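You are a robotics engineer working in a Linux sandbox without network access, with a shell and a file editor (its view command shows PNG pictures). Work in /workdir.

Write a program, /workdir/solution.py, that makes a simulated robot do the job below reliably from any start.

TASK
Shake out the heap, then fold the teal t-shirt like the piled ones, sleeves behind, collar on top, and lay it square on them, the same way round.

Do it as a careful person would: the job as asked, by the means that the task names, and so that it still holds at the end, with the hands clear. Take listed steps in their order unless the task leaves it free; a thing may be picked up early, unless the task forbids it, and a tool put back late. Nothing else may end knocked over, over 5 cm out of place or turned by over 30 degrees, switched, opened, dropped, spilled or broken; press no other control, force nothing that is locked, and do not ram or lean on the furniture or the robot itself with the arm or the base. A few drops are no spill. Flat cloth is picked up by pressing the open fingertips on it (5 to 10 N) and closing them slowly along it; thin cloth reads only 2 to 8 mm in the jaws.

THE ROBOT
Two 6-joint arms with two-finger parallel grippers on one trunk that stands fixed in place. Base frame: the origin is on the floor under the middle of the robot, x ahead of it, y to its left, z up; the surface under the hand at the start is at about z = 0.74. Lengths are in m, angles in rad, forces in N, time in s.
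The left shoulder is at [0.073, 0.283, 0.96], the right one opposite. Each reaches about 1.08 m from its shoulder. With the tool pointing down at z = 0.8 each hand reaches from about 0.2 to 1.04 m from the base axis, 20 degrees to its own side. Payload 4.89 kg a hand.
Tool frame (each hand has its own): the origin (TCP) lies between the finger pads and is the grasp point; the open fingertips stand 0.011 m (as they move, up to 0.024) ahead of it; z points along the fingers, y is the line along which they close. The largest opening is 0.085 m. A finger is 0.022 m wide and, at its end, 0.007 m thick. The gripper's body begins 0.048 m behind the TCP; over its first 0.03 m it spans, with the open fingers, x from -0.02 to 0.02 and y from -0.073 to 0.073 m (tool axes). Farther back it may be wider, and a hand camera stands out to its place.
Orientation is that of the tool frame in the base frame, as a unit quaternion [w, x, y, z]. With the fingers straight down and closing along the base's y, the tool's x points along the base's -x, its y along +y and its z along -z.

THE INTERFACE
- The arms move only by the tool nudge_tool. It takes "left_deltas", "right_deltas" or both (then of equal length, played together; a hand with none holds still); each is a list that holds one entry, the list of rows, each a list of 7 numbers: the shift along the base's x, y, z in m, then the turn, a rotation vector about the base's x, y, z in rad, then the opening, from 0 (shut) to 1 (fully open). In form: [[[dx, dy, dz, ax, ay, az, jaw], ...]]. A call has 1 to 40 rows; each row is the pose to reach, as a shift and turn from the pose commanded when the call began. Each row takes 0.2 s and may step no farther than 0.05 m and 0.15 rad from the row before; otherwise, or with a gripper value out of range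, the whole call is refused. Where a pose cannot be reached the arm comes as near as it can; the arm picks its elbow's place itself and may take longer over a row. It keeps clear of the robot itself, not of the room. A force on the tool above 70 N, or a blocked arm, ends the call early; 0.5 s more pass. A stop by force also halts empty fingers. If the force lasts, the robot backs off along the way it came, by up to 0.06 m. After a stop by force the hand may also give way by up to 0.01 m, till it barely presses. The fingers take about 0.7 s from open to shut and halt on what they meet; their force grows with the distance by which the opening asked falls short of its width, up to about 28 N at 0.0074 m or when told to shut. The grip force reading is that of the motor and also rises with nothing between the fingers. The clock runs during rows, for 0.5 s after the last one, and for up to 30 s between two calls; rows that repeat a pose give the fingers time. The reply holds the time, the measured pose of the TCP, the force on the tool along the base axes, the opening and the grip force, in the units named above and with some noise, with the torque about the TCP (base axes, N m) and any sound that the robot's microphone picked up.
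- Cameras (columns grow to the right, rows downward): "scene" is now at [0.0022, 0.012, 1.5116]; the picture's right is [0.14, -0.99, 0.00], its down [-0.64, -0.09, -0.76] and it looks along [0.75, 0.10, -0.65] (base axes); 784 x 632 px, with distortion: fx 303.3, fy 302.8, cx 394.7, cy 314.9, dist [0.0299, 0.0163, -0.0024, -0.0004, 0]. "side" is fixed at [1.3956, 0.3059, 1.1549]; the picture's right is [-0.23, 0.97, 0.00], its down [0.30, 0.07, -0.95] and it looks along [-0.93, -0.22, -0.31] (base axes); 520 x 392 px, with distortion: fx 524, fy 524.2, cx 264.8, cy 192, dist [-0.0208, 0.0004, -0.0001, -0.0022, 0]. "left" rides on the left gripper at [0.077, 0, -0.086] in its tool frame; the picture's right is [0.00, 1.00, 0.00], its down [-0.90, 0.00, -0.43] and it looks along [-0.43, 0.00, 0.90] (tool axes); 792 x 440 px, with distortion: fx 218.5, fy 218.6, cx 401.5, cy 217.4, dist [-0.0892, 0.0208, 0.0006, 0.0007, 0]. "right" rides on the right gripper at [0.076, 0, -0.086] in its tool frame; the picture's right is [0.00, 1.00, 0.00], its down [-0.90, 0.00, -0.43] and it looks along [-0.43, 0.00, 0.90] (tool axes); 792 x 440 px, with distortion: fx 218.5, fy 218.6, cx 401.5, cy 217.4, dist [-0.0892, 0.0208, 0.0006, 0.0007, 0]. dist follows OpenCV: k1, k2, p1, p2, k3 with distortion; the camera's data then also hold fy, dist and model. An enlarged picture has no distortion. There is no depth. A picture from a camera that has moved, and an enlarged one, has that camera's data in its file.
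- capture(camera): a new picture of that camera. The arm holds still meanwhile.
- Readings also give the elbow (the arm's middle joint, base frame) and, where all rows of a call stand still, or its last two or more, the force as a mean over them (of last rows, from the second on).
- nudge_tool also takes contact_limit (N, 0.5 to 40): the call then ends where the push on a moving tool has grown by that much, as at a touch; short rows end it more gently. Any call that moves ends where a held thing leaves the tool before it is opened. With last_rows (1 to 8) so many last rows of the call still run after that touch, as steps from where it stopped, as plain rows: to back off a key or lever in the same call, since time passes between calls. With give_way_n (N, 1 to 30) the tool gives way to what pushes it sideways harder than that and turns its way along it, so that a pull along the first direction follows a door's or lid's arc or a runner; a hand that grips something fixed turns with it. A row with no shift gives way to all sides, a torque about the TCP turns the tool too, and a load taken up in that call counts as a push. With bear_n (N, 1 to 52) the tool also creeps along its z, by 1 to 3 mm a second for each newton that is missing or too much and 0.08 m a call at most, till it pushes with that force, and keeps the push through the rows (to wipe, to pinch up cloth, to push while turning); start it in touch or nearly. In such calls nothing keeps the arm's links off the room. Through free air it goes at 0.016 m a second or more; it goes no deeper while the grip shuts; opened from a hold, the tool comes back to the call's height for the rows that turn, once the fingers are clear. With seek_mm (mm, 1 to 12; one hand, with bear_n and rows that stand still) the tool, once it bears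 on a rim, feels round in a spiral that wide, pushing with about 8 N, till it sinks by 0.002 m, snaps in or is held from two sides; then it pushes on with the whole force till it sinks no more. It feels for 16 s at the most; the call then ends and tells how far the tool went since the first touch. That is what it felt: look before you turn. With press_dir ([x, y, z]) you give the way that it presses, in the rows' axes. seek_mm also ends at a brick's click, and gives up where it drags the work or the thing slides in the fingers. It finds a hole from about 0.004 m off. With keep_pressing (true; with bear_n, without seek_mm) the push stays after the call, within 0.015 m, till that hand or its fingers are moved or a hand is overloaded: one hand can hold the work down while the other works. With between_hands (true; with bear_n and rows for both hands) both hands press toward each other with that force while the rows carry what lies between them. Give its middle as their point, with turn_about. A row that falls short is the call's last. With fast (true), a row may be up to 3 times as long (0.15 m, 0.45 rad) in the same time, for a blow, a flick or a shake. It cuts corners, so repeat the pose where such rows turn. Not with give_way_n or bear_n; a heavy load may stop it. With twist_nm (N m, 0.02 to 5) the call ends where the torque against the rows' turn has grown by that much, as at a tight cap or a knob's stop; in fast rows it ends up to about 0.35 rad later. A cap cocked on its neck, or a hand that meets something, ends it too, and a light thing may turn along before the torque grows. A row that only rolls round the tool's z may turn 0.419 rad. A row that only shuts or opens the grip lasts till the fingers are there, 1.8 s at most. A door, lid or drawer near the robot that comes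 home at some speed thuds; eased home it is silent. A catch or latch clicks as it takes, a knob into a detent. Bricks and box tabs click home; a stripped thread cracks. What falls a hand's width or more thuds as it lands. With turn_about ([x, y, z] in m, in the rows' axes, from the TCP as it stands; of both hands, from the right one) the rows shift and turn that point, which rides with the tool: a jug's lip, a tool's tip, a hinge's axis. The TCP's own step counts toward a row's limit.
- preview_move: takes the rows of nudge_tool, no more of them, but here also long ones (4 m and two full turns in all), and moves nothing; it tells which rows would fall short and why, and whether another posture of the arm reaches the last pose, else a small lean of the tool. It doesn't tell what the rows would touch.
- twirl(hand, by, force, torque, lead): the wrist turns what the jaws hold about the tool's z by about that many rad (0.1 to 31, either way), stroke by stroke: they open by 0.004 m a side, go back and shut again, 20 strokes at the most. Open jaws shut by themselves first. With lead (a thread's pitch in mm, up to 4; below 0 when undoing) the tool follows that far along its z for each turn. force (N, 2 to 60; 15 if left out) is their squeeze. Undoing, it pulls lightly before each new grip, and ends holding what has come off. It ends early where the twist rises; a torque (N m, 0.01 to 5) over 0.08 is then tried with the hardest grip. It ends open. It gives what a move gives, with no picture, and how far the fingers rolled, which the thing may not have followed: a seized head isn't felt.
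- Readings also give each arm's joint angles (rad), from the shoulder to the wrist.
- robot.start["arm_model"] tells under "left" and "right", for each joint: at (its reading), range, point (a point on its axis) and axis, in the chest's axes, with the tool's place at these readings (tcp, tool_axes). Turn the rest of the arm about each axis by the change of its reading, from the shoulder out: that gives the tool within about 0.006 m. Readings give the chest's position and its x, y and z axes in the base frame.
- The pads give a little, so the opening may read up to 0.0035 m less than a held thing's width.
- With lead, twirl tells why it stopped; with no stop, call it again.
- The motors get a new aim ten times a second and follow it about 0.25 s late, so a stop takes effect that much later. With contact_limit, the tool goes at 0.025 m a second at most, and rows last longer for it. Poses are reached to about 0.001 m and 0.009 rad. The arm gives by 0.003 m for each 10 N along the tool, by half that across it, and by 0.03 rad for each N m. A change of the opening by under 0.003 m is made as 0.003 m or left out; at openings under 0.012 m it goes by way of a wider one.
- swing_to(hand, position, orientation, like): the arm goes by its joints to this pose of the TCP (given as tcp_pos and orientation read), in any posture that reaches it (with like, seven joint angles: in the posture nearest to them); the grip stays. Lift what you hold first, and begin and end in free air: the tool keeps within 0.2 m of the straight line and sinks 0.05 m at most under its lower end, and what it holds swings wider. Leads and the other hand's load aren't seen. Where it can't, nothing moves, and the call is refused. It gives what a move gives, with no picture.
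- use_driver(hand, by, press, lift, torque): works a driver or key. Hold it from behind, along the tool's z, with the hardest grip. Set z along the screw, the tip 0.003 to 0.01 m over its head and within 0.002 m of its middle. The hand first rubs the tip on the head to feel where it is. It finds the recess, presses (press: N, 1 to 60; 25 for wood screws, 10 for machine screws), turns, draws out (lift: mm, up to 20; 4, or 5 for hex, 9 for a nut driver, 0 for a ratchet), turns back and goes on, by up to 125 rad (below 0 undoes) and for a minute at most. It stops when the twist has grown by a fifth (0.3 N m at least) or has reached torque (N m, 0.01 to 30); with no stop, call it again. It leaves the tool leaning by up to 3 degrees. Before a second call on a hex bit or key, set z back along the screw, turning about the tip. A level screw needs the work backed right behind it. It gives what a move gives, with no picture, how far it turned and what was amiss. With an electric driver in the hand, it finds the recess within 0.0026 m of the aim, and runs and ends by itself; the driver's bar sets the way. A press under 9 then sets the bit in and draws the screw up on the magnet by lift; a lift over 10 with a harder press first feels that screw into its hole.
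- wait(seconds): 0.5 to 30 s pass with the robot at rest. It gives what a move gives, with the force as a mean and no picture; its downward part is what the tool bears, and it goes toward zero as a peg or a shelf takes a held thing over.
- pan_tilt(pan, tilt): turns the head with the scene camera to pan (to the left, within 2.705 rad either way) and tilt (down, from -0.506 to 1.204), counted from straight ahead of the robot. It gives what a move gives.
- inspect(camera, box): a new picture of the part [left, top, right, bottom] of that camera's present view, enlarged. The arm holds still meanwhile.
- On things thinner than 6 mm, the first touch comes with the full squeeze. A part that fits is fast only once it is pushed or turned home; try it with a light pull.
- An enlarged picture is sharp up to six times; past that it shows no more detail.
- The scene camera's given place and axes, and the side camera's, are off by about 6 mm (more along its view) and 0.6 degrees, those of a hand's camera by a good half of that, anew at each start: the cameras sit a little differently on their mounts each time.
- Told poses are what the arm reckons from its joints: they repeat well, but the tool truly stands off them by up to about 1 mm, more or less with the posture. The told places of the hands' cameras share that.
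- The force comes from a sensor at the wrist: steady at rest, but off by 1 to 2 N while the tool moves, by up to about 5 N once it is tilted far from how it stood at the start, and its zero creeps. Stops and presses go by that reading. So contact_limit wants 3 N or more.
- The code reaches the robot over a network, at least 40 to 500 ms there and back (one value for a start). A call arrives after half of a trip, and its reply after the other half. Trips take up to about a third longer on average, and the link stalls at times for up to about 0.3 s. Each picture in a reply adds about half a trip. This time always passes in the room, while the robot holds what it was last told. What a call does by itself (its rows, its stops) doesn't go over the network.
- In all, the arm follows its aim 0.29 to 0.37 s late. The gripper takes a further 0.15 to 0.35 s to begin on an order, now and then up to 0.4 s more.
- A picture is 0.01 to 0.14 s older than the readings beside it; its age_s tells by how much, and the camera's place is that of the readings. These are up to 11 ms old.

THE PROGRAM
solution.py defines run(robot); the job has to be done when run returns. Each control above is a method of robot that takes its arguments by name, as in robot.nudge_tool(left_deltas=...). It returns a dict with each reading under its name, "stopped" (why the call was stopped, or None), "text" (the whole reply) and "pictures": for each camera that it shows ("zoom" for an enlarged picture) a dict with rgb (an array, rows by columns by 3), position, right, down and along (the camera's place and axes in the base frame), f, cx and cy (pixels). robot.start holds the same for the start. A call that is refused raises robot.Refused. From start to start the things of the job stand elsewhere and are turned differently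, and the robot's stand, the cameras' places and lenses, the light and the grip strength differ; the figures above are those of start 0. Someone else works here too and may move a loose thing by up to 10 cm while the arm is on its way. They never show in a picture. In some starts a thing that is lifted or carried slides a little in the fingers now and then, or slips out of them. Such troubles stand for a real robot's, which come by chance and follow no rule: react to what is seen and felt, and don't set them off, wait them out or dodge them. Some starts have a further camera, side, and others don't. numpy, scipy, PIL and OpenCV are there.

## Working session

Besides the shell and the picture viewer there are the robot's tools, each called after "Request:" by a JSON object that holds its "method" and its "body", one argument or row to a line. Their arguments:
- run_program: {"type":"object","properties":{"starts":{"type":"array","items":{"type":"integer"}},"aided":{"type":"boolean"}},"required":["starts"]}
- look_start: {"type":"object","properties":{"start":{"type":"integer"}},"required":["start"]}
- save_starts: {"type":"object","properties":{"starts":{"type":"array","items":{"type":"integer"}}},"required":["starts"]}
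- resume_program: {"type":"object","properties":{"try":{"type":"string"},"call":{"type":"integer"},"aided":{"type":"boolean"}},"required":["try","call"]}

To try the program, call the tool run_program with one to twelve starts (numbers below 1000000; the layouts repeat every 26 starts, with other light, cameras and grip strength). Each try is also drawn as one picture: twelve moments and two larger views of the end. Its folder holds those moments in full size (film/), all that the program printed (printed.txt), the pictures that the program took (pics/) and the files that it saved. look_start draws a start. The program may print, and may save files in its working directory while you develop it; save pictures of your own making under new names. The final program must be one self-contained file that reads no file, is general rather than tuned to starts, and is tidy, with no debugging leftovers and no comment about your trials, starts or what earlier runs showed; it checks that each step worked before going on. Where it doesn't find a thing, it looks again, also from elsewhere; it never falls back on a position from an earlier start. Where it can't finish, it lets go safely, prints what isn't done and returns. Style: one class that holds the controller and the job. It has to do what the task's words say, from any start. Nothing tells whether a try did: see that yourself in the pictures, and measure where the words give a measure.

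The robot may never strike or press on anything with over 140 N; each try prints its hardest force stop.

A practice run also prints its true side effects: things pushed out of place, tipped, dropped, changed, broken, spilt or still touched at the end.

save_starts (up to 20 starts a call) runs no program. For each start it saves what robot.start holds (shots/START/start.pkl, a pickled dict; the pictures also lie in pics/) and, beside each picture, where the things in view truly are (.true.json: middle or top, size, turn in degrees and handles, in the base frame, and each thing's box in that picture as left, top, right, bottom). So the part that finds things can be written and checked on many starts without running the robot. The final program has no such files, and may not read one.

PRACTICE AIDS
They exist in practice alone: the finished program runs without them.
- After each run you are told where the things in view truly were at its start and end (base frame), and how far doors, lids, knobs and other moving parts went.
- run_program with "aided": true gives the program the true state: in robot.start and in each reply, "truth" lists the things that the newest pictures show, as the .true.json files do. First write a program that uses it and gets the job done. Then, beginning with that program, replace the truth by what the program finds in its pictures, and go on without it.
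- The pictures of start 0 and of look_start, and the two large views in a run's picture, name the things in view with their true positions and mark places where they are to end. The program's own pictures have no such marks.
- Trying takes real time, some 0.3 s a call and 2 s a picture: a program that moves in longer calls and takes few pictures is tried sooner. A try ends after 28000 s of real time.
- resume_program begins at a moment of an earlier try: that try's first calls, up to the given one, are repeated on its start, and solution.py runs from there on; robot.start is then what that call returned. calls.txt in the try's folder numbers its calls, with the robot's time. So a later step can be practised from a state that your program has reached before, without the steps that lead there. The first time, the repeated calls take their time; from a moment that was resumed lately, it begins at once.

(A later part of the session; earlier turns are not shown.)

View /workdir/view/a.png

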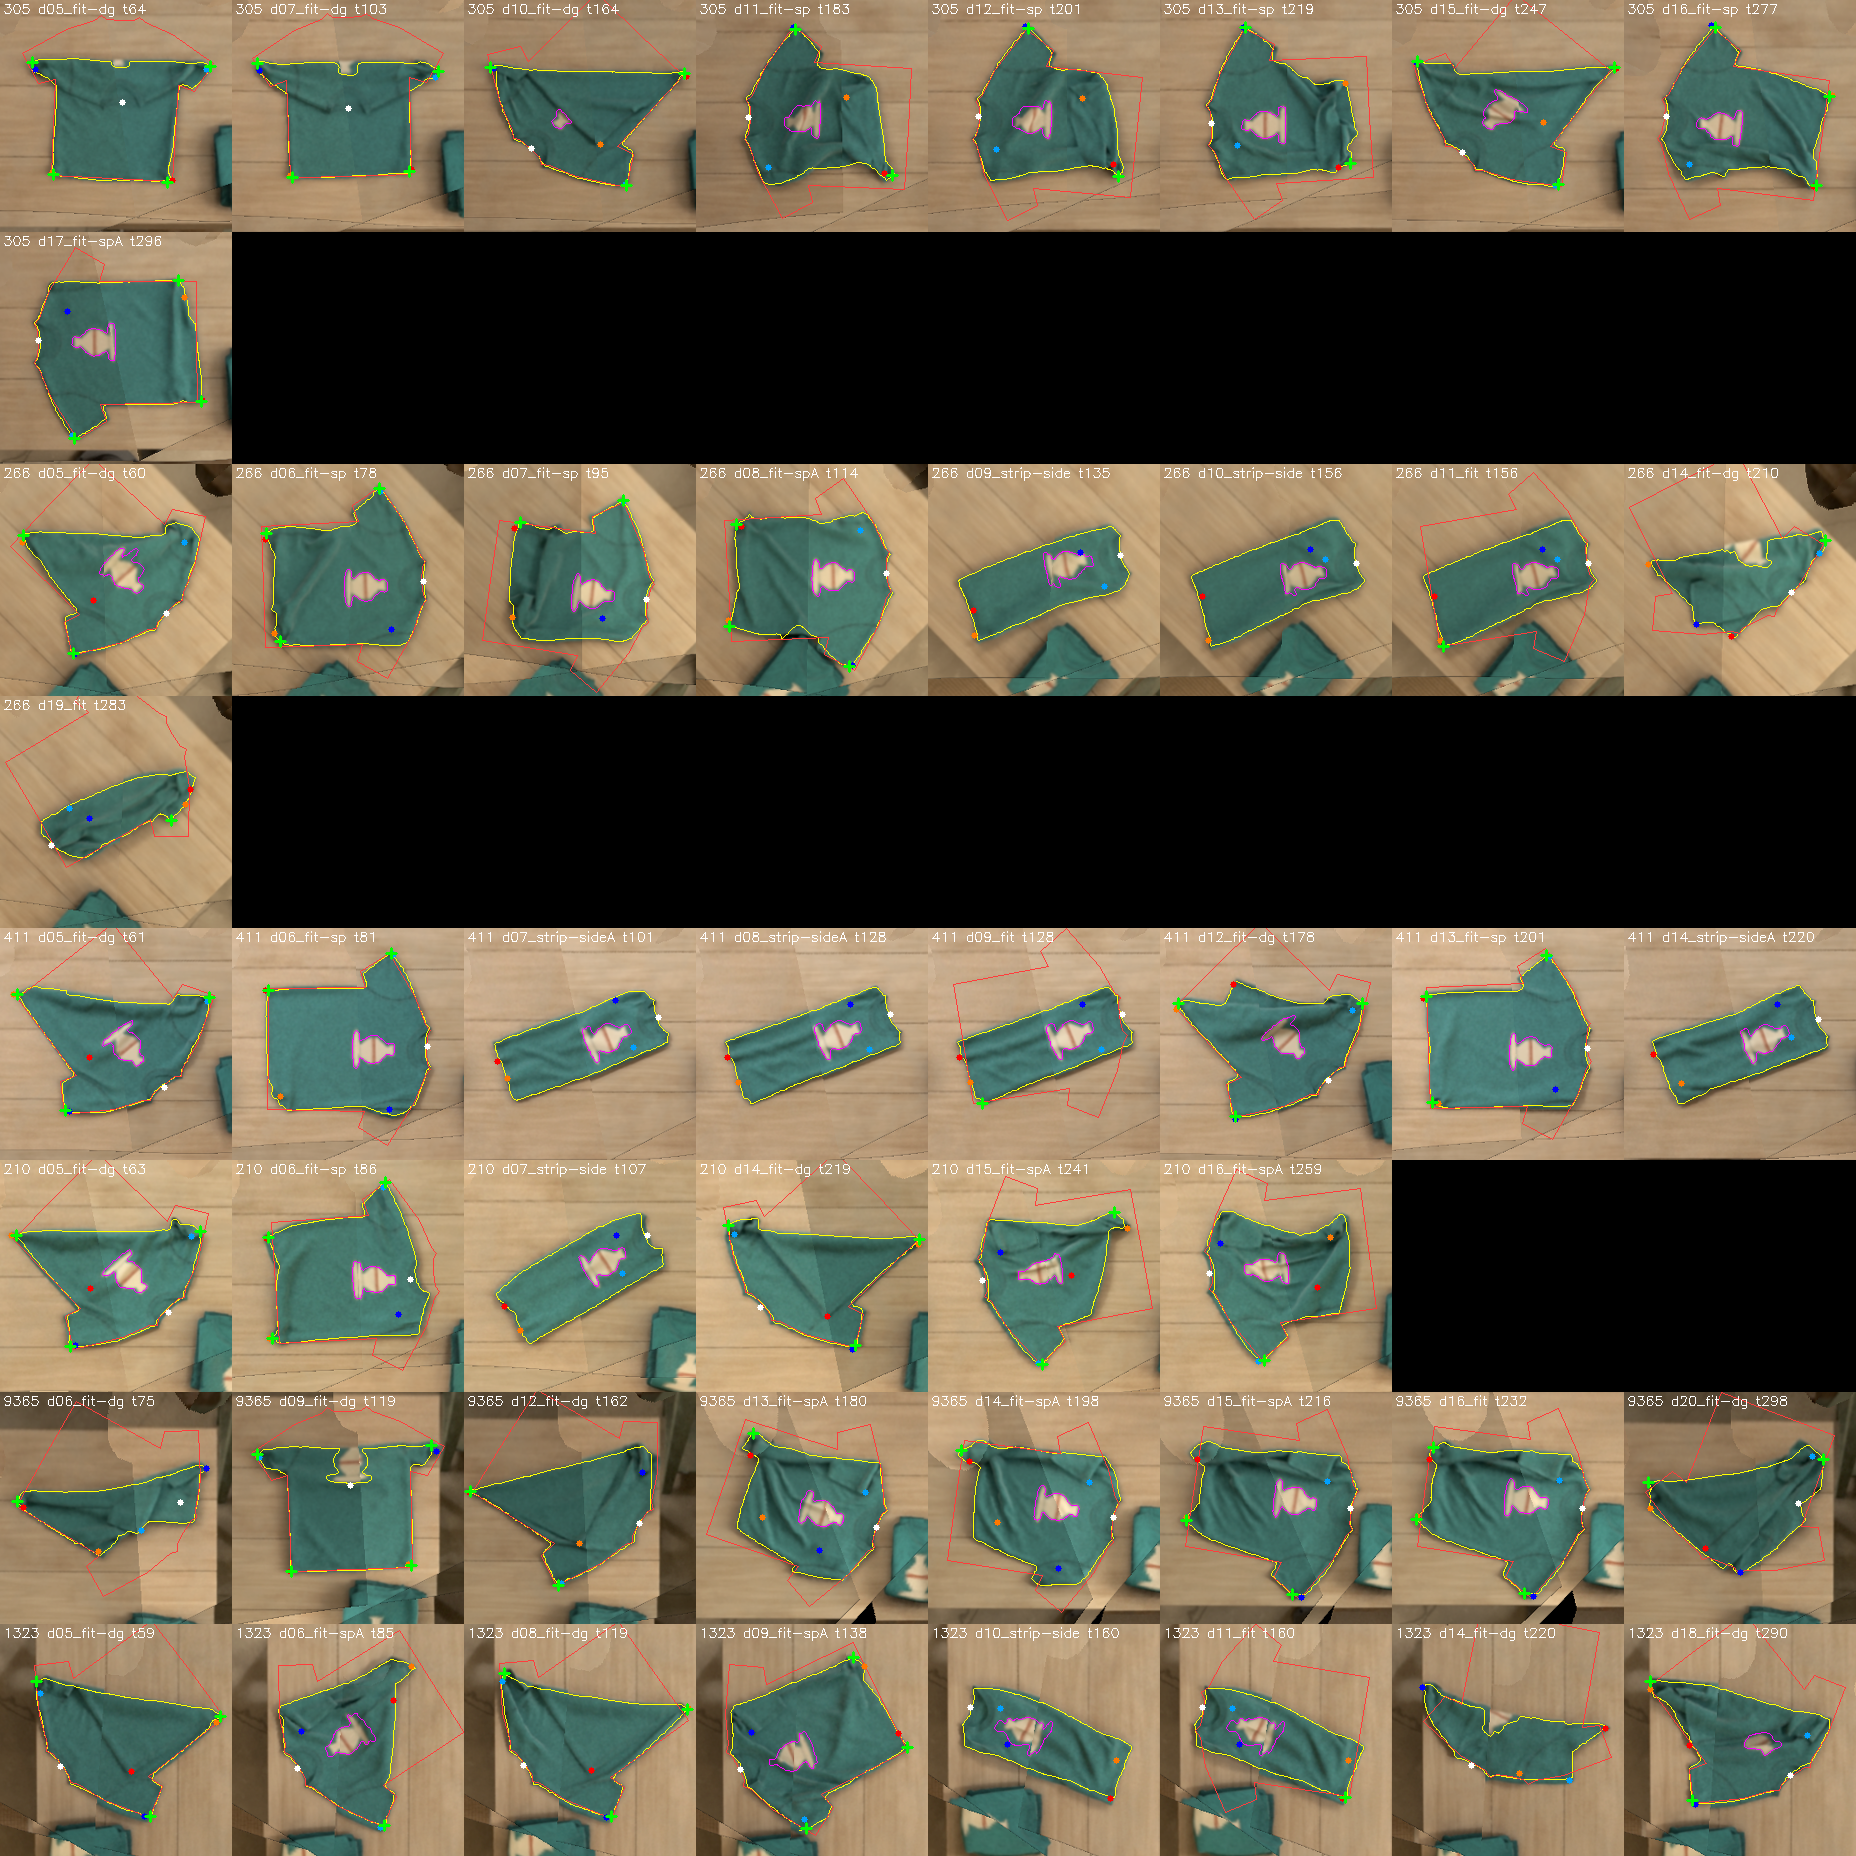

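```bash
cd /workdir/tools; python3 t_pack.py '../runs/013_*/d*_end.pkl'; grep -H "^end \|^STACK\|^strip\|PRESSED" ../runs/013_start{210,2600,411,529}/log.txt | cut -c1-420 | sed 's/.*runs.013_start//; s/.axes.*collar/collar/; s/.edges.*widths/widths/'; grep -A12 "^STACK" ../runs/013_start2600/log.txt | cut -c1-220
```

```text
013_210/d09_end fold [[-114, -100], [-115, 89]] open [[93, -134], [89, 116]] W [188, 249] L 208 hem [[100, 92], [88, -94]] slv [[63, 5], [45, -22]] neck [115, -9] top 40
013_210/d10_end fold [[-123, -83], [-109, 106]] open [[96, -117], [111, 117]] W [188, 235] L 233 hem [[119, 77], [106, -80]] slv [[53, 9], [48, -13]] neck [107, -9] top 40
013_2600/d09_end fold [[-121, -104], [-122, 89]] open [[91, -133], [103, 96]] W [193, 230] L 225 hem [[82, 63], [99, -87]] slv [[59, 0], [48, -5]] neck [110, -8] top 38
013_2600/d10_end fold [[-121, -101], [-119, 99]] open [[72, -145], [104, 92]] W [200, 237] L 226 hem [[107, 43], [109, -82]] slv [[72, -30], [51, 5]] neck [103, -10] top 34
013_411/d16_end fold [[-112, -100], [-120, 85]] open [[108, -119], [106, 100]] W [185, 219] L 229 hem [[93, 74], [96, -43]] slv [[52, 22], [53, -29]] neck [118, -18] top 35
013_411/d17_end fold [[-114, -95], [-121, 98]] open [[88, -124], [101, 117]] W [193, 241] L 222 hem [[104, 64], [95, -41]] slv [[49, 30], [48, -12]] neck [108, -14] top 32
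013_411/d18_end fold [[-114, -96], [-122, 98]] open [[88, -124], [101, 117]] W [194, 241] L 223 hem [[104, 64], [95, -41]] slv [[49, 30], [48, -12]] neck [108, -14] top 32
013_529/d09_end fold [[-120, -98], [-117, 84]] open [[105, -84], [99, 73]] W [183, 157] L 225 hem [[68, 23], [52, -54]] slv [[35, -4], [23, -8]] neck [78, -12] top 44
013_529/d10_end fold [[-130, -94], [-122, 93]] open [[91, -93], [89, 100]] W [187, 193] L 222 hem [[80, 45], [44, -62]] slv [[24, -30], [17, -8]] neck [90, -13] top 45
013_529/d11_end fold [[-133, -95], [-122, 94]] open [[85, -100], [89, 100]] W [188, 199] L 222 hem [[80, 45], [44, -62]] slv [[24, -30], [17, -8]] neck [90, -13] top 44
(632, 1896, 3)
210/log.txt:strip-side {'mark': [0.731, 0.02], collar': 0.166, 'hem': -0.298, widths': [0.185, 0.187], 'ragged': {1: 0.008, -1: 0.003}, 'offset': -0.0, 'near': [0.092, 0.093, 0.095], 'far': [0.094, 0.093, 0.092], 'width_error': 0.0}
210/log.txt:STACK span 0.128 gap 0.047
210/log.txt:end {'shift': [0.002, -0.011], 'jut': [[0.004, 0.011], [-0.004, 0.024]], 'sticking_out': 0.011, 'aside': [-0.005, -0.014], 'fold': -0.114}
210/log.txt:end {'shift': [-0.015, -0.002], 'jut': [[0.001, 0.016], [-0.005, 0.021]], 'sticking_out': 0.009, 'aside': [-0.001, -0.011], 'fold': -0.114}
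2600/log.txt:strip-side {'mark': [0.699, 0.192], collar': 0.171, 'hem': -0.289, widths': [0.193, 0.18], 'ragged': {1: 0.006, -1: 0.003}, 'offset': 0.0, 'near': [0.096, 0.094, 0.091], 'far': [0.097, 0.094, 0.089], 'width_error': 0.0}
2600/log.txt:STACK span 0.128 gap 0.02
2600/log.txt:end {'shift': [-0.008, -0.007], 'jut': [[-0.006, -0.001], [0.002, 0.023]], 'sticking_out': 0.009, 'aside': [0.003, -0.0], 'fold': -0.119}
2600/log.txt:end {'shift': [-0.023, -0.004], 'jut': [[-0.008, 0.004], [0.001, 0.032]], 'sticking_out': 0.009, 'aside': [0.007, 0.002], 'fold': -0.111}
411/log.txt:strip-sideA {'mark': [0.704, 0.12], collar': 0.171, 'hem': -0.302, widths': [0.175, 0.177], 'ragged': {1: 0.005, -1: 0.004}, 'offset': -0.01, 'near': [0.099, 0.098, 0.098], 'far': [0.077, 0.078, 0.08], 'width_error': 0.0}
411/log.txt:strip-sideA {'mark': [0.716, 0.128], collar': 0.171, 'hem': -0.305, widths': [0.174, 0.187], 'ragged': {1: 0.003, -1: 0.003}, 'offset': -0.002, 'near': [0.089, 0.091, 0.096], 'far': [0.085, 0.087, 0.091], 'width_error': -0.008}
411/log.txt:strip-sideA {'mark': [0.696, 0.121], collar': 0.173, 'hem': -0.296, widths': [0.186, 0.186], 'ragged': {1: 0.007, -1: 0.006}, 'offset': -0.011, 'near': [0.105, 0.104, 0.102], 'far': [0.081, 0.082, 0.084], 'width_error': -0.014}
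411/log.txt:STACK span 0.128 gap 0.049
411/log.txt:end {'shift': [0.005, -0.009], 'jut': [[0.005, -0.001], [-0.002, 0.01]], 'sticking_out': 0.009, 'aside': [-0.016, -0.023], 'fold': -0.116}
411/log.txt:end {'shift': [-0.013, -0.003], 'jut': [[-0.003, 0.005], [-0.0, 0.012]], 'sticking_out': 0.009, 'aside': [-0.013, -0.018], 'fold': -0.115}
411/log.txt:PRESSED
411/log.txt:end {'shift': [-0.014, -0.002], 'jut': [[-0.003, 0.005], [0.001, 0.012]], 'sticking_out': 0.009, 'aside': [-0.013, -0.019], 'fold': -0.116}
529/log.txt:strip-side {'mark': [0.796, 0.064], collar': 0.18, 'hem': -0.302, widths': [0.185, 0.182], 'ragged': {1: 0.006, -1: 0.008}, 'offset': -0.01, 'near': [0.102, 0.102, 0.101], 'far': [0.082, 0.082, 0.082], 'width_error': 0.0}
529/log.txt:STACK span 0.127 gap 0.022
529/log.txt:end {'shift': [0.004, -0.003], 'jut': [[-0.015, -0.002], [0.006, -0.005]], 'sticking_out': 0.009, 'aside': [-0.013, -0.01], 'fold': -0.122}
529/log.txt:end {'shift': [-0.013, -0.005], 'jut': [[-0.012, 0.007], [0.006, 0.002]], 'sticking_out': 0.008, 'aside': [-0.018, -0.008], 'fold': -0.124}
529/log.txt:PRESSED
529/log.txt:end {'shift': [-0.011, -0.002], 'jut': [[-0.012, 0.007], [0.007, 0.002]], 'sticking_out': 0.008, 'aside': [-0.015, -0.021], 'fold': -0.12}
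STACK span 0.128 gap 0.02
  [58] nudge n=7  cpu 0.2 real 21 t=110.6 l [0.749, 0.282, 0.771] w0.0508 F[1, 0, 0] | r [0.622, 0.257, 0.769] w0.0508 F[1, 0, 0]
  [59] nudge n=10 {'bear_n': 7.0} cpu 0.0 real 61 t=113.3 l [0.748, 0.281, 0.77] w0.0065 F[1, 1, 8] | r [0.624, 0.258, 0.77] w0.0065 F[1, -2, 9]
  [60] nudge n=40  cpu 0.0 real 230 t=122.9 l [0.818, -0.096, 1.059] w0.006 F[0, -1, -1] | r [0.829, -0.232, 1.058] w0.0048 F[1, 0, 1]
  [61] nudge n=12  cpu 0.0 real 103 t=126.0 l [0.56, -0.118, 0.818] w0.0065 F[2, 0, 4] | r [0.573, -0.254, 0.82] w0.0053 F[5, 1, 8]
  [62] nudge n=6  cpu 0.0 real 43 t=127.9 l [0.558, -0.1, 0.944] w0.0343 F[1, 0, 0] | r [0.571, -0.27, 0.943] w0.034 F[2, -1, 0]
  [63] nudge n=7  cpu 0.0 real 4 t=130.1 l [0.7, -0.052, 1.042] w0.0852 F[0, 0, -1] | r [0.633, -0.302, 1.04] w0.0852 F[0, 0, 0]
end {'shift': [-0.008, -0.007], 'jut': [[-0.006, -0.001], [0.002, 0.023]], 'sticking_out': 0.009, 'aside': [0.003, -0.0], 'fold': -0.119}
   truth end open 0.29 [[0.746, -0.099, 0.784], [0.776, -0.247, 0.787], [0.729, -0.164, 0.802], [0.718, -0.17, 0.785]] [0.78, -0.167, 0.783] top 0.819 corners [[0.541, -0.091, 0.808], [0.559, -0.283, 0.802], [0.772, -0.2
   truth pile [([0.67, -0.169, 0.771], -85.0), ([0.682, -0.161, 0.75], -88.0)]
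SQUARE False
  [68] nudge n=8  cpu 0.1 real 7 t=133.6 l [0.558, -0.128, 0.822] w0.0512 F[0, 0, 0] | r [0.569, -0.256, 0.822] w0.0512 F[1, 0, 1]
  [69] nudge n=10 {'bear_n': 7.0} cpu 0.0 real 57 t=136.3 l [0.558, -0.131, 0.815] w0.0053 F[-1, 0, 6] | r [0.569, -0.253, 0.816] w0.0056 F[0, 1, 6]
```

View /workdir/view/a.png

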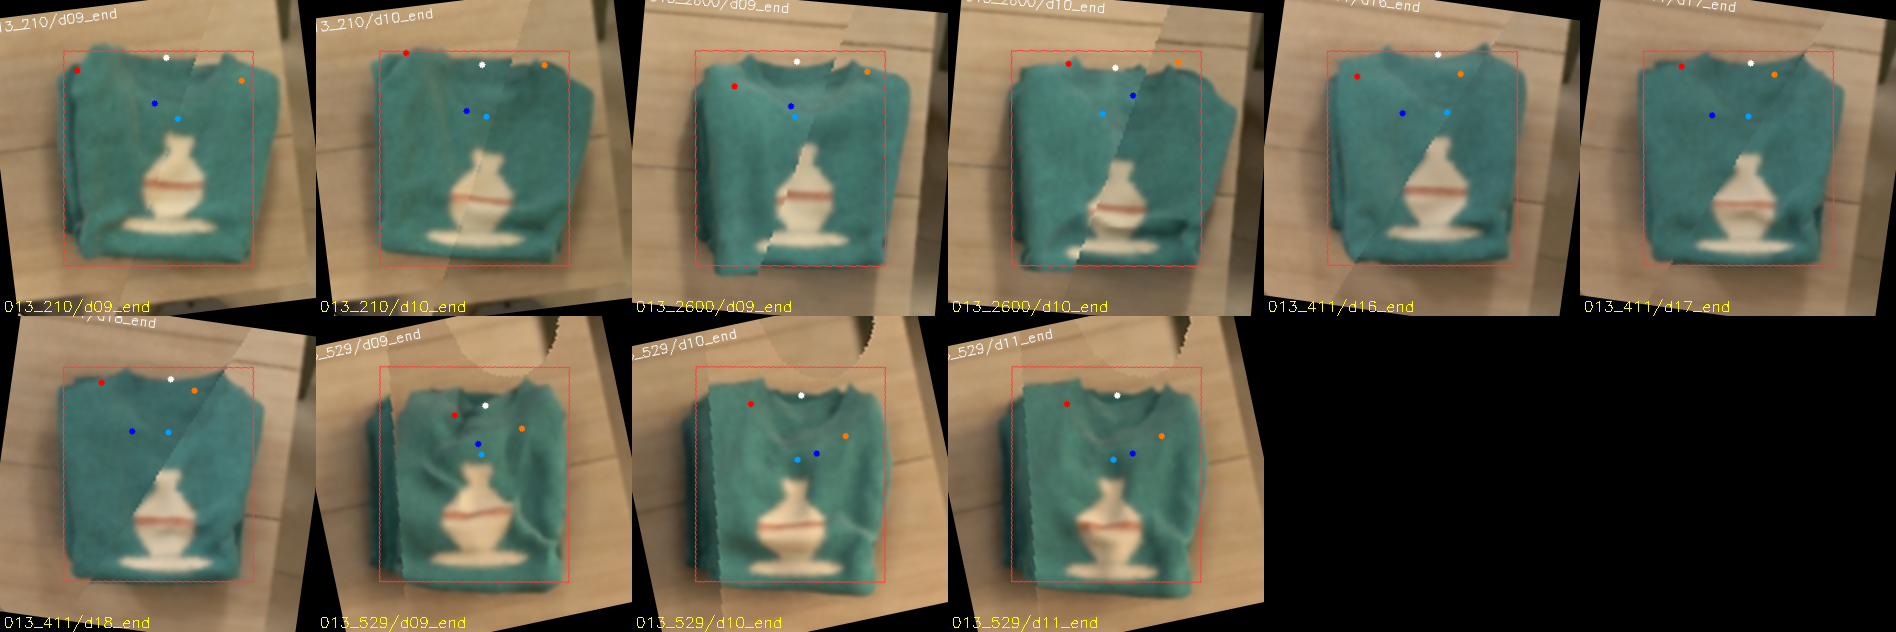

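```bash
cd /workdir; ls; ls dev tools; wc -l dev/*.py; sed -n 1,420p dev/core.py
```

```text
dev
pics
runs
shots
solution.py
start0
tools
view
dev:
__pycache__
base.py
base_old.py
core.py
core_006.py
core_007.py
core_008.py
core_011.py
core_013.py
dbg.py
keys.pkl
layouts.pkl

tools:
all4.sh
big.py
cam.py
col.py
crop.py
feas.py
lay2.py
layouts.py
meas.py
mock.py
offline.py
ov.py
ov2.py
sheet.py
show.py
story.py
synth.py
t_clear.py
t_corners.py
t_diag.py
t_end.py
t_fit.py
t_grip.py
t_line.py
t_loc.py
t_moved.py
t_neck.py
t_pack.py
t_pile.py
t_print.py
t_reach.py
t_sites.py
t_spread.py
t_strip.py
t_table.py
t_why.py
   387 dev/base.py
   387 dev/base_old.py
  1275 dev/core.py
   913 dev/core_006.py
  1193 dev/core_007.py
  1251 dev/core_008.py
  1258 dev/core_011.py
  1275 dev/core_013.py
   106 dev/dbg.py
  8045 total
"""Shakes out a heaped t-shirt, folds it like the piled ones and lays it on them."""

import re
from contextlib import suppress
from itertools import islice

import cv2
import numpy as np
from scipy import ndimage, optimize
from scipy.spatial.transform import Rotation

HANDS = ("left", "right")
OTHER = {"left": "right", "right": "left"}
SIDE = {"left": 1, "right": -1}
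UP = np.array([0.0, 0.0, 1.0])
DOWN = Rotation.from_quat([0, 1, 0, 0])

# The map of the table: size of a cell, place of the first cell, number of cells along x and y.
CELL = 0.0025
ORIGIN = np.array([0.1, -1.1])
GRID = (540, 900)

# The flat t-shirt, from the middle of its neck: x to the side, y toward the collar.
SLEEVE = np.array([0.272, -0.108])
HEM = np.array([0.172, -0.45])
HALF_OUTLINE = np.array([(0, 0), (0.04, 0.002), (0.055, 0.012), (0.072, -0.003), (0.15, -0.032), SLEEVE,
                         (0.222, -0.19), (0.175, -0.175), HEM, (0, HEM[1])])
OUTLINE = np.vstack([HALF_OUTLINE, HALF_OUTLINE[-2:0:-1] * [-1, 1]])
PRINT = np.array([0.0, -0.165])
MIDDLE = np.array([0.0, -0.2])

SPLAY = 0.35  # how far two hands that work close together lean apart
CORNER_JAW = 0.35  # narrow enough to pinch up only the top layer
FOLD_JAW = 0.6  # wide enough to pinch up all layers
FLING = 0.29  # the stroke that swings hanging cloth ahead

# Where the shirt is held and folded, from its middle line or its collar.
SLEEVE_ROOT = 0.18
HALF_STRIP = 0.096
FOLD_GRIPS = (0.105, 0.1)  # at the shoulder and at the hem; a pinch gathers some cloth
HALF_SPANS = (0.06, 0.072)  # wider only if the arms need it, for the side folds then open more easily
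TOP_HALF = 0.25

# Laying the shirt over its far side.
ROLL = 0.016  # cloth that the roll of the fold takes up
OVERRUN = 0.04  # how far the hands go past that fold
SLANT = 0.02  # how much farther at one end than at the other, as the sleeve lands first
PULL = 0.01  # the last pull, which takes out the slack

PILE_RIM = np.array([0.013, 0.008])  # the rounded edges of a folded shirt beyond its flat top, ends and sides
TIME_ALLOWED = 600.0


def unit(v):
    v = np.asarray(v, float)
    return v / max(np.linalg.norm(v), 1e-9)


def heading(a):
    return np.array([np.cos(a), np.sin(a)])


def angle_of(v):
    return np.arctan2(v[1], v[0])


def across(v):
    return np.array([-v[1], v[0]])


def axes_at(a):
    return np.array([heading(a), across(heading(a))])


def wrap(a, period=2 * np.pi):
    return (a + period / 2) % period - period / 2


def norm(v):
    return np.linalg.norm(v, axis=-1)


class ShirtFolder:
    """A pose is [x, y, z, yaw, lean x, lean y, jaw]; the lean is the fingers' tilt from straight down."""

    def __init__(self, robot):
        self.robot = robot
        self.state = robot.start
        self.table_z = 0.74
        self.jaw = {h: 1.0 for h in HANDS}
        self.arms = {h: self.read_arm(h) for h in HANDS}
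        self.cells = np.stack(np.meshgrid(*map(np.arange, GRID), indexing="ij"), -1) * CELL + ORIGIN
        self.pattern = self.signed_distance(self.fill(OUTLINE + self.cells[GRID[0] // 2, GRID[1] // 2]))
        self.pictures = {}
        self.troubles = (RuntimeError, ValueError, IndexError, robot.Refused)
        self.chance = np.random.default_rng(0)
        self.pile = None
        self.grabs = 0
        self.opened = 0.0
        self.restarts = 0
        self.spreads = 0
        self.refolds = 0
        self.strips = 0
        self.packets = 0
        self.folded = False
        self.width_error = 0.0
        self.dead_ends = {h: 0 for h in HANDS}

    # ------------------------------------------------------------------ the arms

    def read_arm(self, hand):
        model = self.state["arm_model"][hand]
        point = np.array(model["point"])
        normal = np.array(model["axis"][1])

        def span(a, b):
            d = point[b] - point[a]
            return norm(d - normal * (d @ normal))

        return dict(base=point[0] + self.state["chest position"], upper=span(1, 3), fore=span(3, 4),
                    offset=(point[5] - point[0]) @ normal, wrist=abs((point[6] - point[5]) @ model["axis"][5]),
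                    tool=abs((model["tcp"] - point[5]) @ model["axis"][6]))

    @staticmethod
    def rotation(pose):
        return Rotation.from_rotvec([pose[5], -pose[4], 0]) * Rotation.from_rotvec([0, 0, pose[3]]) * DOWN

    def bearing(self, hand, xy):
        """The direction in which the arm points when its hand is over xy."""
        arm = self.arms[hand]
        d = np.asarray(xy)[:2] - arm["base"][:2]
        return angle_of(d) - np.arcsin(np.clip(arm["offset"] / max(norm(d), 1e-6), -1, 1))

    def pose(self, hand):
        w, x, y, z = self.state[hand + "_orientation"]
        turn = Rotation.from_quat([x, y, z, w])
        axis = turn.apply(UP)
        lean = unit(axis[:2]) * np.arccos(np.clip(-axis[2], -1, 1))
        yaw = (Rotation.from_rotvec([lean[1], -lean[0], 0]).inv() * turn * DOWN.inv()).as_rotvec()[2]
        position = np.array(self.state[hand + "_tcp_pos"])
        ahead = self.bearing(hand, position - axis * self.arms[hand]["tool"])
        return np.array([*position, ahead + wrap(yaw - ahead), *lean, self.jaw[hand]])

    def solve(self, hand, pose):
        """The reach to spare at a pose (below 0 if there is none), and balls that fill the arm's links."""
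        arm = self.arms[hand]
        tx, ty, tz = self.rotation(pose).as_matrix().T
        tcp, base, upper, fore = pose[:3], arm["base"], arm["upper"], arm["fore"]
        flange = tcp - arm["tool"] * tz
        ahead = self.bearing(hand, flange)
        radial = np.append(heading(ahead), 0)
        normal = np.array([-radial[1], radial[0], 0])
        side = normal * arm["offset"]
        link = unit(np.cross(tz, normal))
        wrist = flange - arm["wrist"] * link - side
        out, high = (wrist - base) @ radial, (wrist - base)[2]
        length = np.hypot(out, high)
        bend = np.arccos(np.clip((upper ** 2 + length ** 2 - fore ** 2) / (2 * upper * length), -1, 1))
        rise = np.arctan2(high, out) + bend
        elbow = base + upper * (np.cos(rise) * radial + np.sin(rise) * UP)
        roll = np.arctan2(np.cross(link, tx) @ tz, -link @ tx)
        spare = min(upper + fore - 0.012 - length, out - 0.12, 0.92 - abs(tz @ normal),
                    2.98 - max(abs(roll), abs(pose[3] - ahead)))
        spread = (0.03 + 0.025 * pose[6]) * ty
        tips = (0.004 + 0.0425 * pose[6]) * ty
        links = [(base, base + 1.25 * side, 0.07), (base + side, elbow + side, 0.062),
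                 (elbow + 1.25 * side, elbow, 0.07), (elbow, wrist, 0.052),
                 (wrist - 0.1 * side, wrist + side, 0.05), (wrist + side - 0.02 * link, flange, 0.05),
                 (flange - 0.015 * tz, tcp - 0.088 * tz, 0.044),
                 (tcp - 0.08 * tz, tcp + 0.077 * tx - 0.086 * tz, 0.025)]
        for sign in (1, -1):
            links += [(tcp - 0.1 * tz + 0.4 * sign * spread, tcp - 0.05 * tz + sign * spread, 0.024),
                      (tcp - 0.04 * tz + sign * tips, tcp + 0.005 * tz + sign * tips, 0.014)]
        a, b, radius = map(np.array, zip(*links))
        centres = a[:, None] + np.linspace(0, 1, 8)[:, None] * (b - a)[:, None]
        return spare, np.c_[centres.reshape(-1, 3), np.repeat(radius, 8)]

    def clearance(self, poses):
        """The gap between the two arms; a hand without a pose is taken where it is."""
        a, b = (self.solve(h, poses[h] if h in poses else self.pose(h))[1] for h in HANDS)
        return (norm(a[:, None, :3] - b[None, :, :3]) - a[:, None, 3] - b[None, :, 3]).min()

    def aim(self, hand, xy, height, yaw=None, lean=(0, 0), jaw=None):
        """A pose at a height over the table, leaning outward by as much more as the arm's reach needs."""
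        ahead = self.bearing(hand, xy)
        yaw = ahead if yaw is None else np.clip(yaw, ahead - 2.85, ahead + 2.85)
        outward = unit(xy - self.arms[hand]["base"][:2])
        jaw = self.jaw[hand] if jaw is None else jaw
        best = None
        for more in np.arange(0, min(1.35, 0.6 + 4 * height) - outward @ lean, 0.05).tolist() or [0]:
            pose = np.array([*xy, self.table_z + height, yaw, *(lean + outward * more), jaw])
            spare = self.solve(hand, pose)[0]
            if spare > 0.005:
                return pose
            if best is None or spare > best[0] + 1e-3:
                best = spare, pose
        return best[1]

    @staticmethod
    def raised(pose, by, jaw=None):
        return np.array([pose[0], pose[1], pose[2] + by, *pose[3:6], pose[6] if jaw is None else jaw])

    # -------------------------------------------------------------------- moving

    def call(self, name, **arguments):
        reply = getattr(self.robot, name)(**arguments)
        if "left_tcp_pos" in reply:
            self.state = reply
        return reply

    def route(self, legs, start=None):
        """Turns legs (goals by hand, speed in m/s, least number of rows) into one pose a row for each hand."""
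        here = dict(start or {h: self.pose(h) for h in HANDS if any(h in leg[0] for leg in legs)})
        paths = {h: [] for h in here}
        for goals, speed, *least in legs:
            steps = {h: goals[h] - here[h] if h in goals else np.zeros(7) for h in here}
            rate = np.clip(speed * 0.56, 0.12, 0.38)
            rows = max(max(norm(d[:3]) / (0.2 * speed), norm(d[3:6]) / rate) for d in steps.values())
            rows = max(int(np.ceil(rows - 1e-6)), 1, *least)
            for h, step in steps.items():
                paths[h] += [here[h] + step * (k + 1) / rows for k in range(rows)]
                here[h] = here[h] + step
        return paths

    def gap_on(self, legs, start=None):
        """The least gap between the arms along the legs."""
        paths = self.route([(leg[0], 0.6) for leg in legs], start)
        return min(self.clearance(dict(zip(paths, poses))) for poses in zip(*paths.values()))

    def transit(self, goals):
        """Legs that take empty hands to their goals; one after the other, or by a wider way, if the arms would meet."""
        ways = [[goals]]
        for hand in goals if len(goals) == 2 else ():
            other = OTHER[hand]
            ways += [[{hand: goals[hand]}, goals], [{other: self.aside(other, goals[hand])}, {hand: goals[hand]}, goals]]
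        ways = [[(poses, 0.6, 2) for poses in way] for way in ways]
        enough = min(0.03, self.clearance(goals) - 0.008)
        return next((way for way in ways if self.gap_on(way) > enough), None) or max(ways, key=self.gap_on)

    def move(self, *legs, **options):
        """Plays the legs; raises RuntimeError if the robot stops them unasked or stays well short of them."""
        if any(leg[1] > 0.22 for leg in legs):
            options["fast"] = True
        paths = {hand: np.array(path) for hand, path in self.route(legs).items()}
        done, count = 0, max(map(len, paths.values()))
        while done < count:
            for hand, path in paths.items():
                start = self.pose(hand)
                rows, turn = [], np.zeros(3)
                for pose in path[done:done + 40]:
                    short = (self.rotation(pose) * self.rotation(start).inv()).as_rotvec()
                    turn = min((short, short - 2 * np.pi * unit(short)), key=lambda t: norm(t - turn))
                    rows.append(np.r_[pose[:3] - start[:3], turn, np.clip(pose[6], 0, 1)].tolist())
                options[hand + "_deltas"] = [rows]
            reply = self.call("nudge_tool", **options)
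            cut = re.search(r"row (\d+)", reply["text"]) if reply["stopped"] or "out of reach" in reply["text"] else None
            done += int(cut[1]) if cut else len(rows)
            self.jaw.update({hand: path[done - 1, 6] for hand, path in paths.items()})
            if reply["stopped"]:
                if "contact_limit" in options:
                    return
                raise RuntimeError(reply["stopped"])
            if cut:
                if max(norm(self.pose(hand)[:3] - path[done - 1, :3]) for hand, path in paths.items()) > 0.04:
                    raise RuntimeError("a hand could not reach its place")
                return self.move(*[({h: p[k] for h, p in paths.items()}, 0.7 if "fast" in options else 0.22) for k in range(done, count)],
                                 **{k: v for k, v in options.items() if "deltas" not in k}) if done < count else None

    # ------------------------------------------------------------------- the map

    @staticmethod
    def to_cell(xy):
        return (np.asarray(xy)[..., :2] - ORIGIN) / CELL

    def sample(self, layer, xy):
        i, j = np.moveaxis(np.round(self.to_cell(xy)).astype(int), -1, 0)
        return layer[i.clip(0, GRID[0] - 1), j.clip(0, GRID[1] - 1)]

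    def fill(self, polygon):
        mask = np.zeros(GRID, np.uint8)
        cv2.fillPoly(mask, [np.round(self.to_cell(polygon)[:, ::-1] * 8).astype(np.int32)], 1, shift=3)
        return mask > 0

    @staticmethod
    def distance_from(mask):
        return cv2.distanceTransform((~mask).astype(np.uint8), cv2.DIST_L2, 5) * CELL

    def signed_distance(self, mask):
        return self.distance_from(mask) - self.distance_from(~mask) + np.where(mask, CELL / 2, -CELL / 2)

    @staticmethod
    def morph(mask, operation, size):
        return cv2.morphologyEx(mask.astype(np.uint8), operation,
                                cv2.getStructuringElement(cv2.MORPH_ELLIPSE, (size, size))) > 0

    @staticmethod
    def blobs(mask, least):
        """The connected parts of a mask that have at least this area, holes filled, the largest first."""
        outlines = cv2.findContours(mask.astype(np.uint8), cv2.RETR_EXTERNAL, cv2.CHAIN_APPROX_NONE)[0]
        return [cv2.drawContours(np.zeros(GRID, np.uint8), [o], -1, 1, -1) > 0
                for o in sorted(outlines, key=cv2.contourArea, reverse=True) if cv2.contourArea(o) * CELL ** 2 >= least]

    @staticmethod
    def rim(mask):
        outlines = cv2.findContours(mask.astype(np.uint8), cv2.RETR_EXTERNAL, cv2.CHAIN_APPROX_NONE)[0]
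        return max(outlines, key=len)[:, 0, ::-1] * CELL + ORIGIN

    def hull(self, mask):
        return self.fill(cv2.convexHull(self.rim(mask).astype(np.float32))[:, 0])

    # -------------------------------------------------------------------- seeing

    @staticmethod
    def project(picture, points):
        d = points - picture["position"]
        depth = d @ picture["along"]
        safe = np.maximum(depth, 0.005)
        x, y = d @ picture["right"] / safe, d @ picture["down"] / safe
        k1, k2, p1, p2, k3 = picture.get("dist", np.zeros(5))
        r2 = np.minimum(x * x + y * y, 5.0)
        gain = 1 + r2 * (k1 + r2 * (k2 + r2 * k3))
        u = x * gain + 2 * p1 * x * y + p2 * (r2 + 2 * x * x)
        v = y * gain + 2 * p2 * x * y + p1 * (r2 + 2 * y * y)
        return picture["f"] * u + picture["cx"], picture.get("fy", picture["f"]) * v + picture["cy"], depth

    def photo(self, camera):
        return self.with_arms(self.call("capture", camera=camera)["pictures"][camera])

    def with_arms(self, picture):
        """Adds to a picture the mask of what the arms hide in it."""
        hidden = np.zeros(picture["rgb"].shape[:2], np.uint8)
        cos, sin = heading(np.linspace(0, 2 * np.pi, 12, endpoint=False))[..., None]
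        balls = np.vstack([self.solve(h, self.pose(h))[1] for h in HANDS])
        sight = balls[:, :3] - picture["position"]
        a = np.cross(sight, [0.3, 0.5, 0.8])
        b = np.cross(sight, a)
        rings = cos * (a / (norm(a)[:, None] + 1e-9))[:, None] + sin * (b / (norm(b)[:, None] + 1e-9))[:, None]
        spots = np.stack(self.project(picture, balls[:, None, :3] + 1.15 * balls[:, None, 3:] * rings), -1)
        for link, distance in zip(spots.reshape(-1, 8, 12, 3), norm(sight).reshape(-1, 8)):
            for k in range(7 if distance.min() > 0.03 else 0):
                outline = link[k:k + 2].reshape(-1, 3)
                outline = outline[outline[:, 2] > 0.006, :2].clip(-3000, 3000).astype(np.int32)
                if len(outline) > 2:
                    cv2.fillConvexPoly(hidden, cv2.convexHull(outline), 1)
        return dict(picture, hidden=cv2.dilate(hidden, np.ones((7, 7), np.uint8)))

    def from_above(self, picture, z):
        """The picture laid on the level z: its colours in the map's cells, and which cells it shows."""
        nodes = self.cells[::4, ::4] + 1.5 * CELL
        fields = self.project(picture, np.dstack([nodes, np.full(nodes.shape[:2], z)]))
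        u, v, depth = (cv2.resize(f.astype(np.float32), GRID[::-1]) for f in fields)
        colours = cv2.remap(picture["rgb"], u, v, cv2.INTER_LINEAR)
        hidden = cv2.remap(picture["hidden"], u, v, cv2.INTER_NEAREST, borderValue=1)
        return cv2.GaussianBlur(colours.astype(np.float32), (0, 0), 0.7), (hidden == 0) & (depth > 0.02)

    @staticmethod
    def is_teal(colours):
        r, g, b = np.moveaxis(colours + 1, -1, 0)
        return (g > 1.12 * r + 1) & (b > 0.85 * r + 1) & (g > 0.97 * b)

    def chart(self, z):
        """Where the newest pictures show teal cloth on the level z, and where the red band of its print."""
        shown, bare, teal, red = (np.zeros(GRID, bool) for _ in range(4))
        for camera, picture in self.pictures.items():
            colours, seen = self.from_above(picture, z)
            if camera == "scene":
                seen &= ~shown
            cloth = seen & self.is_teal(colours)
            lit = seen & ~cloth & (colours[..., 0] > 35)
            near = lit & (self.distance_from(self.morph(cloth, cv2.MORPH_OPEN, 7)) < 0.1)
            if near.sum() > 200:
                redness = colours[..., 0] / (colours[..., 1] + 1)
                red |= near & (redness > 1.17 * np.median(redness[near]))
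            bare |= lit
            teal |= cloth
            shown |= seen
        return self.morph(self.morph(teal & ~bare, cv2.MORPH_OPEN, 3), cv2.MORPH_CLOSE, 3), red

    def print_in(self, outline, teal, red):
        """The gaps in the teal inside an outline that are the print: enclosed by cloth, or with the red band."""
        gaps, count = ndimage.label(self.morph(outline & ~teal, cv2.MORPH_OPEN, 3))
        inner = self.morph(outline, cv2.MORPH_ERODE, 3)
        labels = np.arange(1, count + 1)
        size, banded, exposed = (ndimage.sum_labels(m, gaps, labels) for m in (gaps > 0, red, ~inner))
        return np.isin(gaps, labels[(size > 30) & ((banded > 12) | (exposed == 0))])

    def lookout(self, hand, spot, height):
        """A pose from which the hand's camera looks down on a spot."""
        base = self.arms[hand]["base"][:2]
        spot = base + unit(spot - base) * max(norm(spot - base), 0.36)
        for back in np.arange(0, 1.0, 0.02):
            xy = spot + unit(base - spot) * back
            lean = unit(spot - xy) * min(0.7, 0.8 * np.arctan2(back, height))
            pose = np.array([*xy, self.table_z + height, self.bearing(hand, xy), *lean, 1.0])
            if self.solve(hand, pose)[0] > 0.01:
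                break
        return pose

    def aside(self, hand, *poses):
        """A pose for an idle hand that keeps it clear of these poses of the other one."""
        for turn in np.arange(-0.2, 1.3, 0.15):
            pose = self.lookout(hand, self.arms[hand]["base"][:2] + 0.55 * heading(SIDE[hand] * turn), 0.4)
            if min(self.clearance({hand: pose, OTHER[hand]: p}) for p in poses) > 0.12:
                break
        return pose

    def look(self, spot, hands=HANDS, apart=0.15, height=0.4):
        """Brings the free hands over a spot and takes pictures with their cameras and the head's."""
        side = across(unit(spot))
        for more in np.arange(0, 0.5, 0.03):
            poses = {h: self.lookout(h, spot + side * SIDE[h] * (apart + more), height) for h in hands}
            if self.clearance(poses) > 0.05:
                break
        self.move(*self.transit(poses))
        self.pictures = {camera: self.photo(camera) for camera in (*hands, "scene")}

    # ----------------------------------------------------------- table and pile

    def find_table(self, picture, things):
        """Grows a rectangle from the things on the table out to where the wood ends; maps the free wood."""
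```

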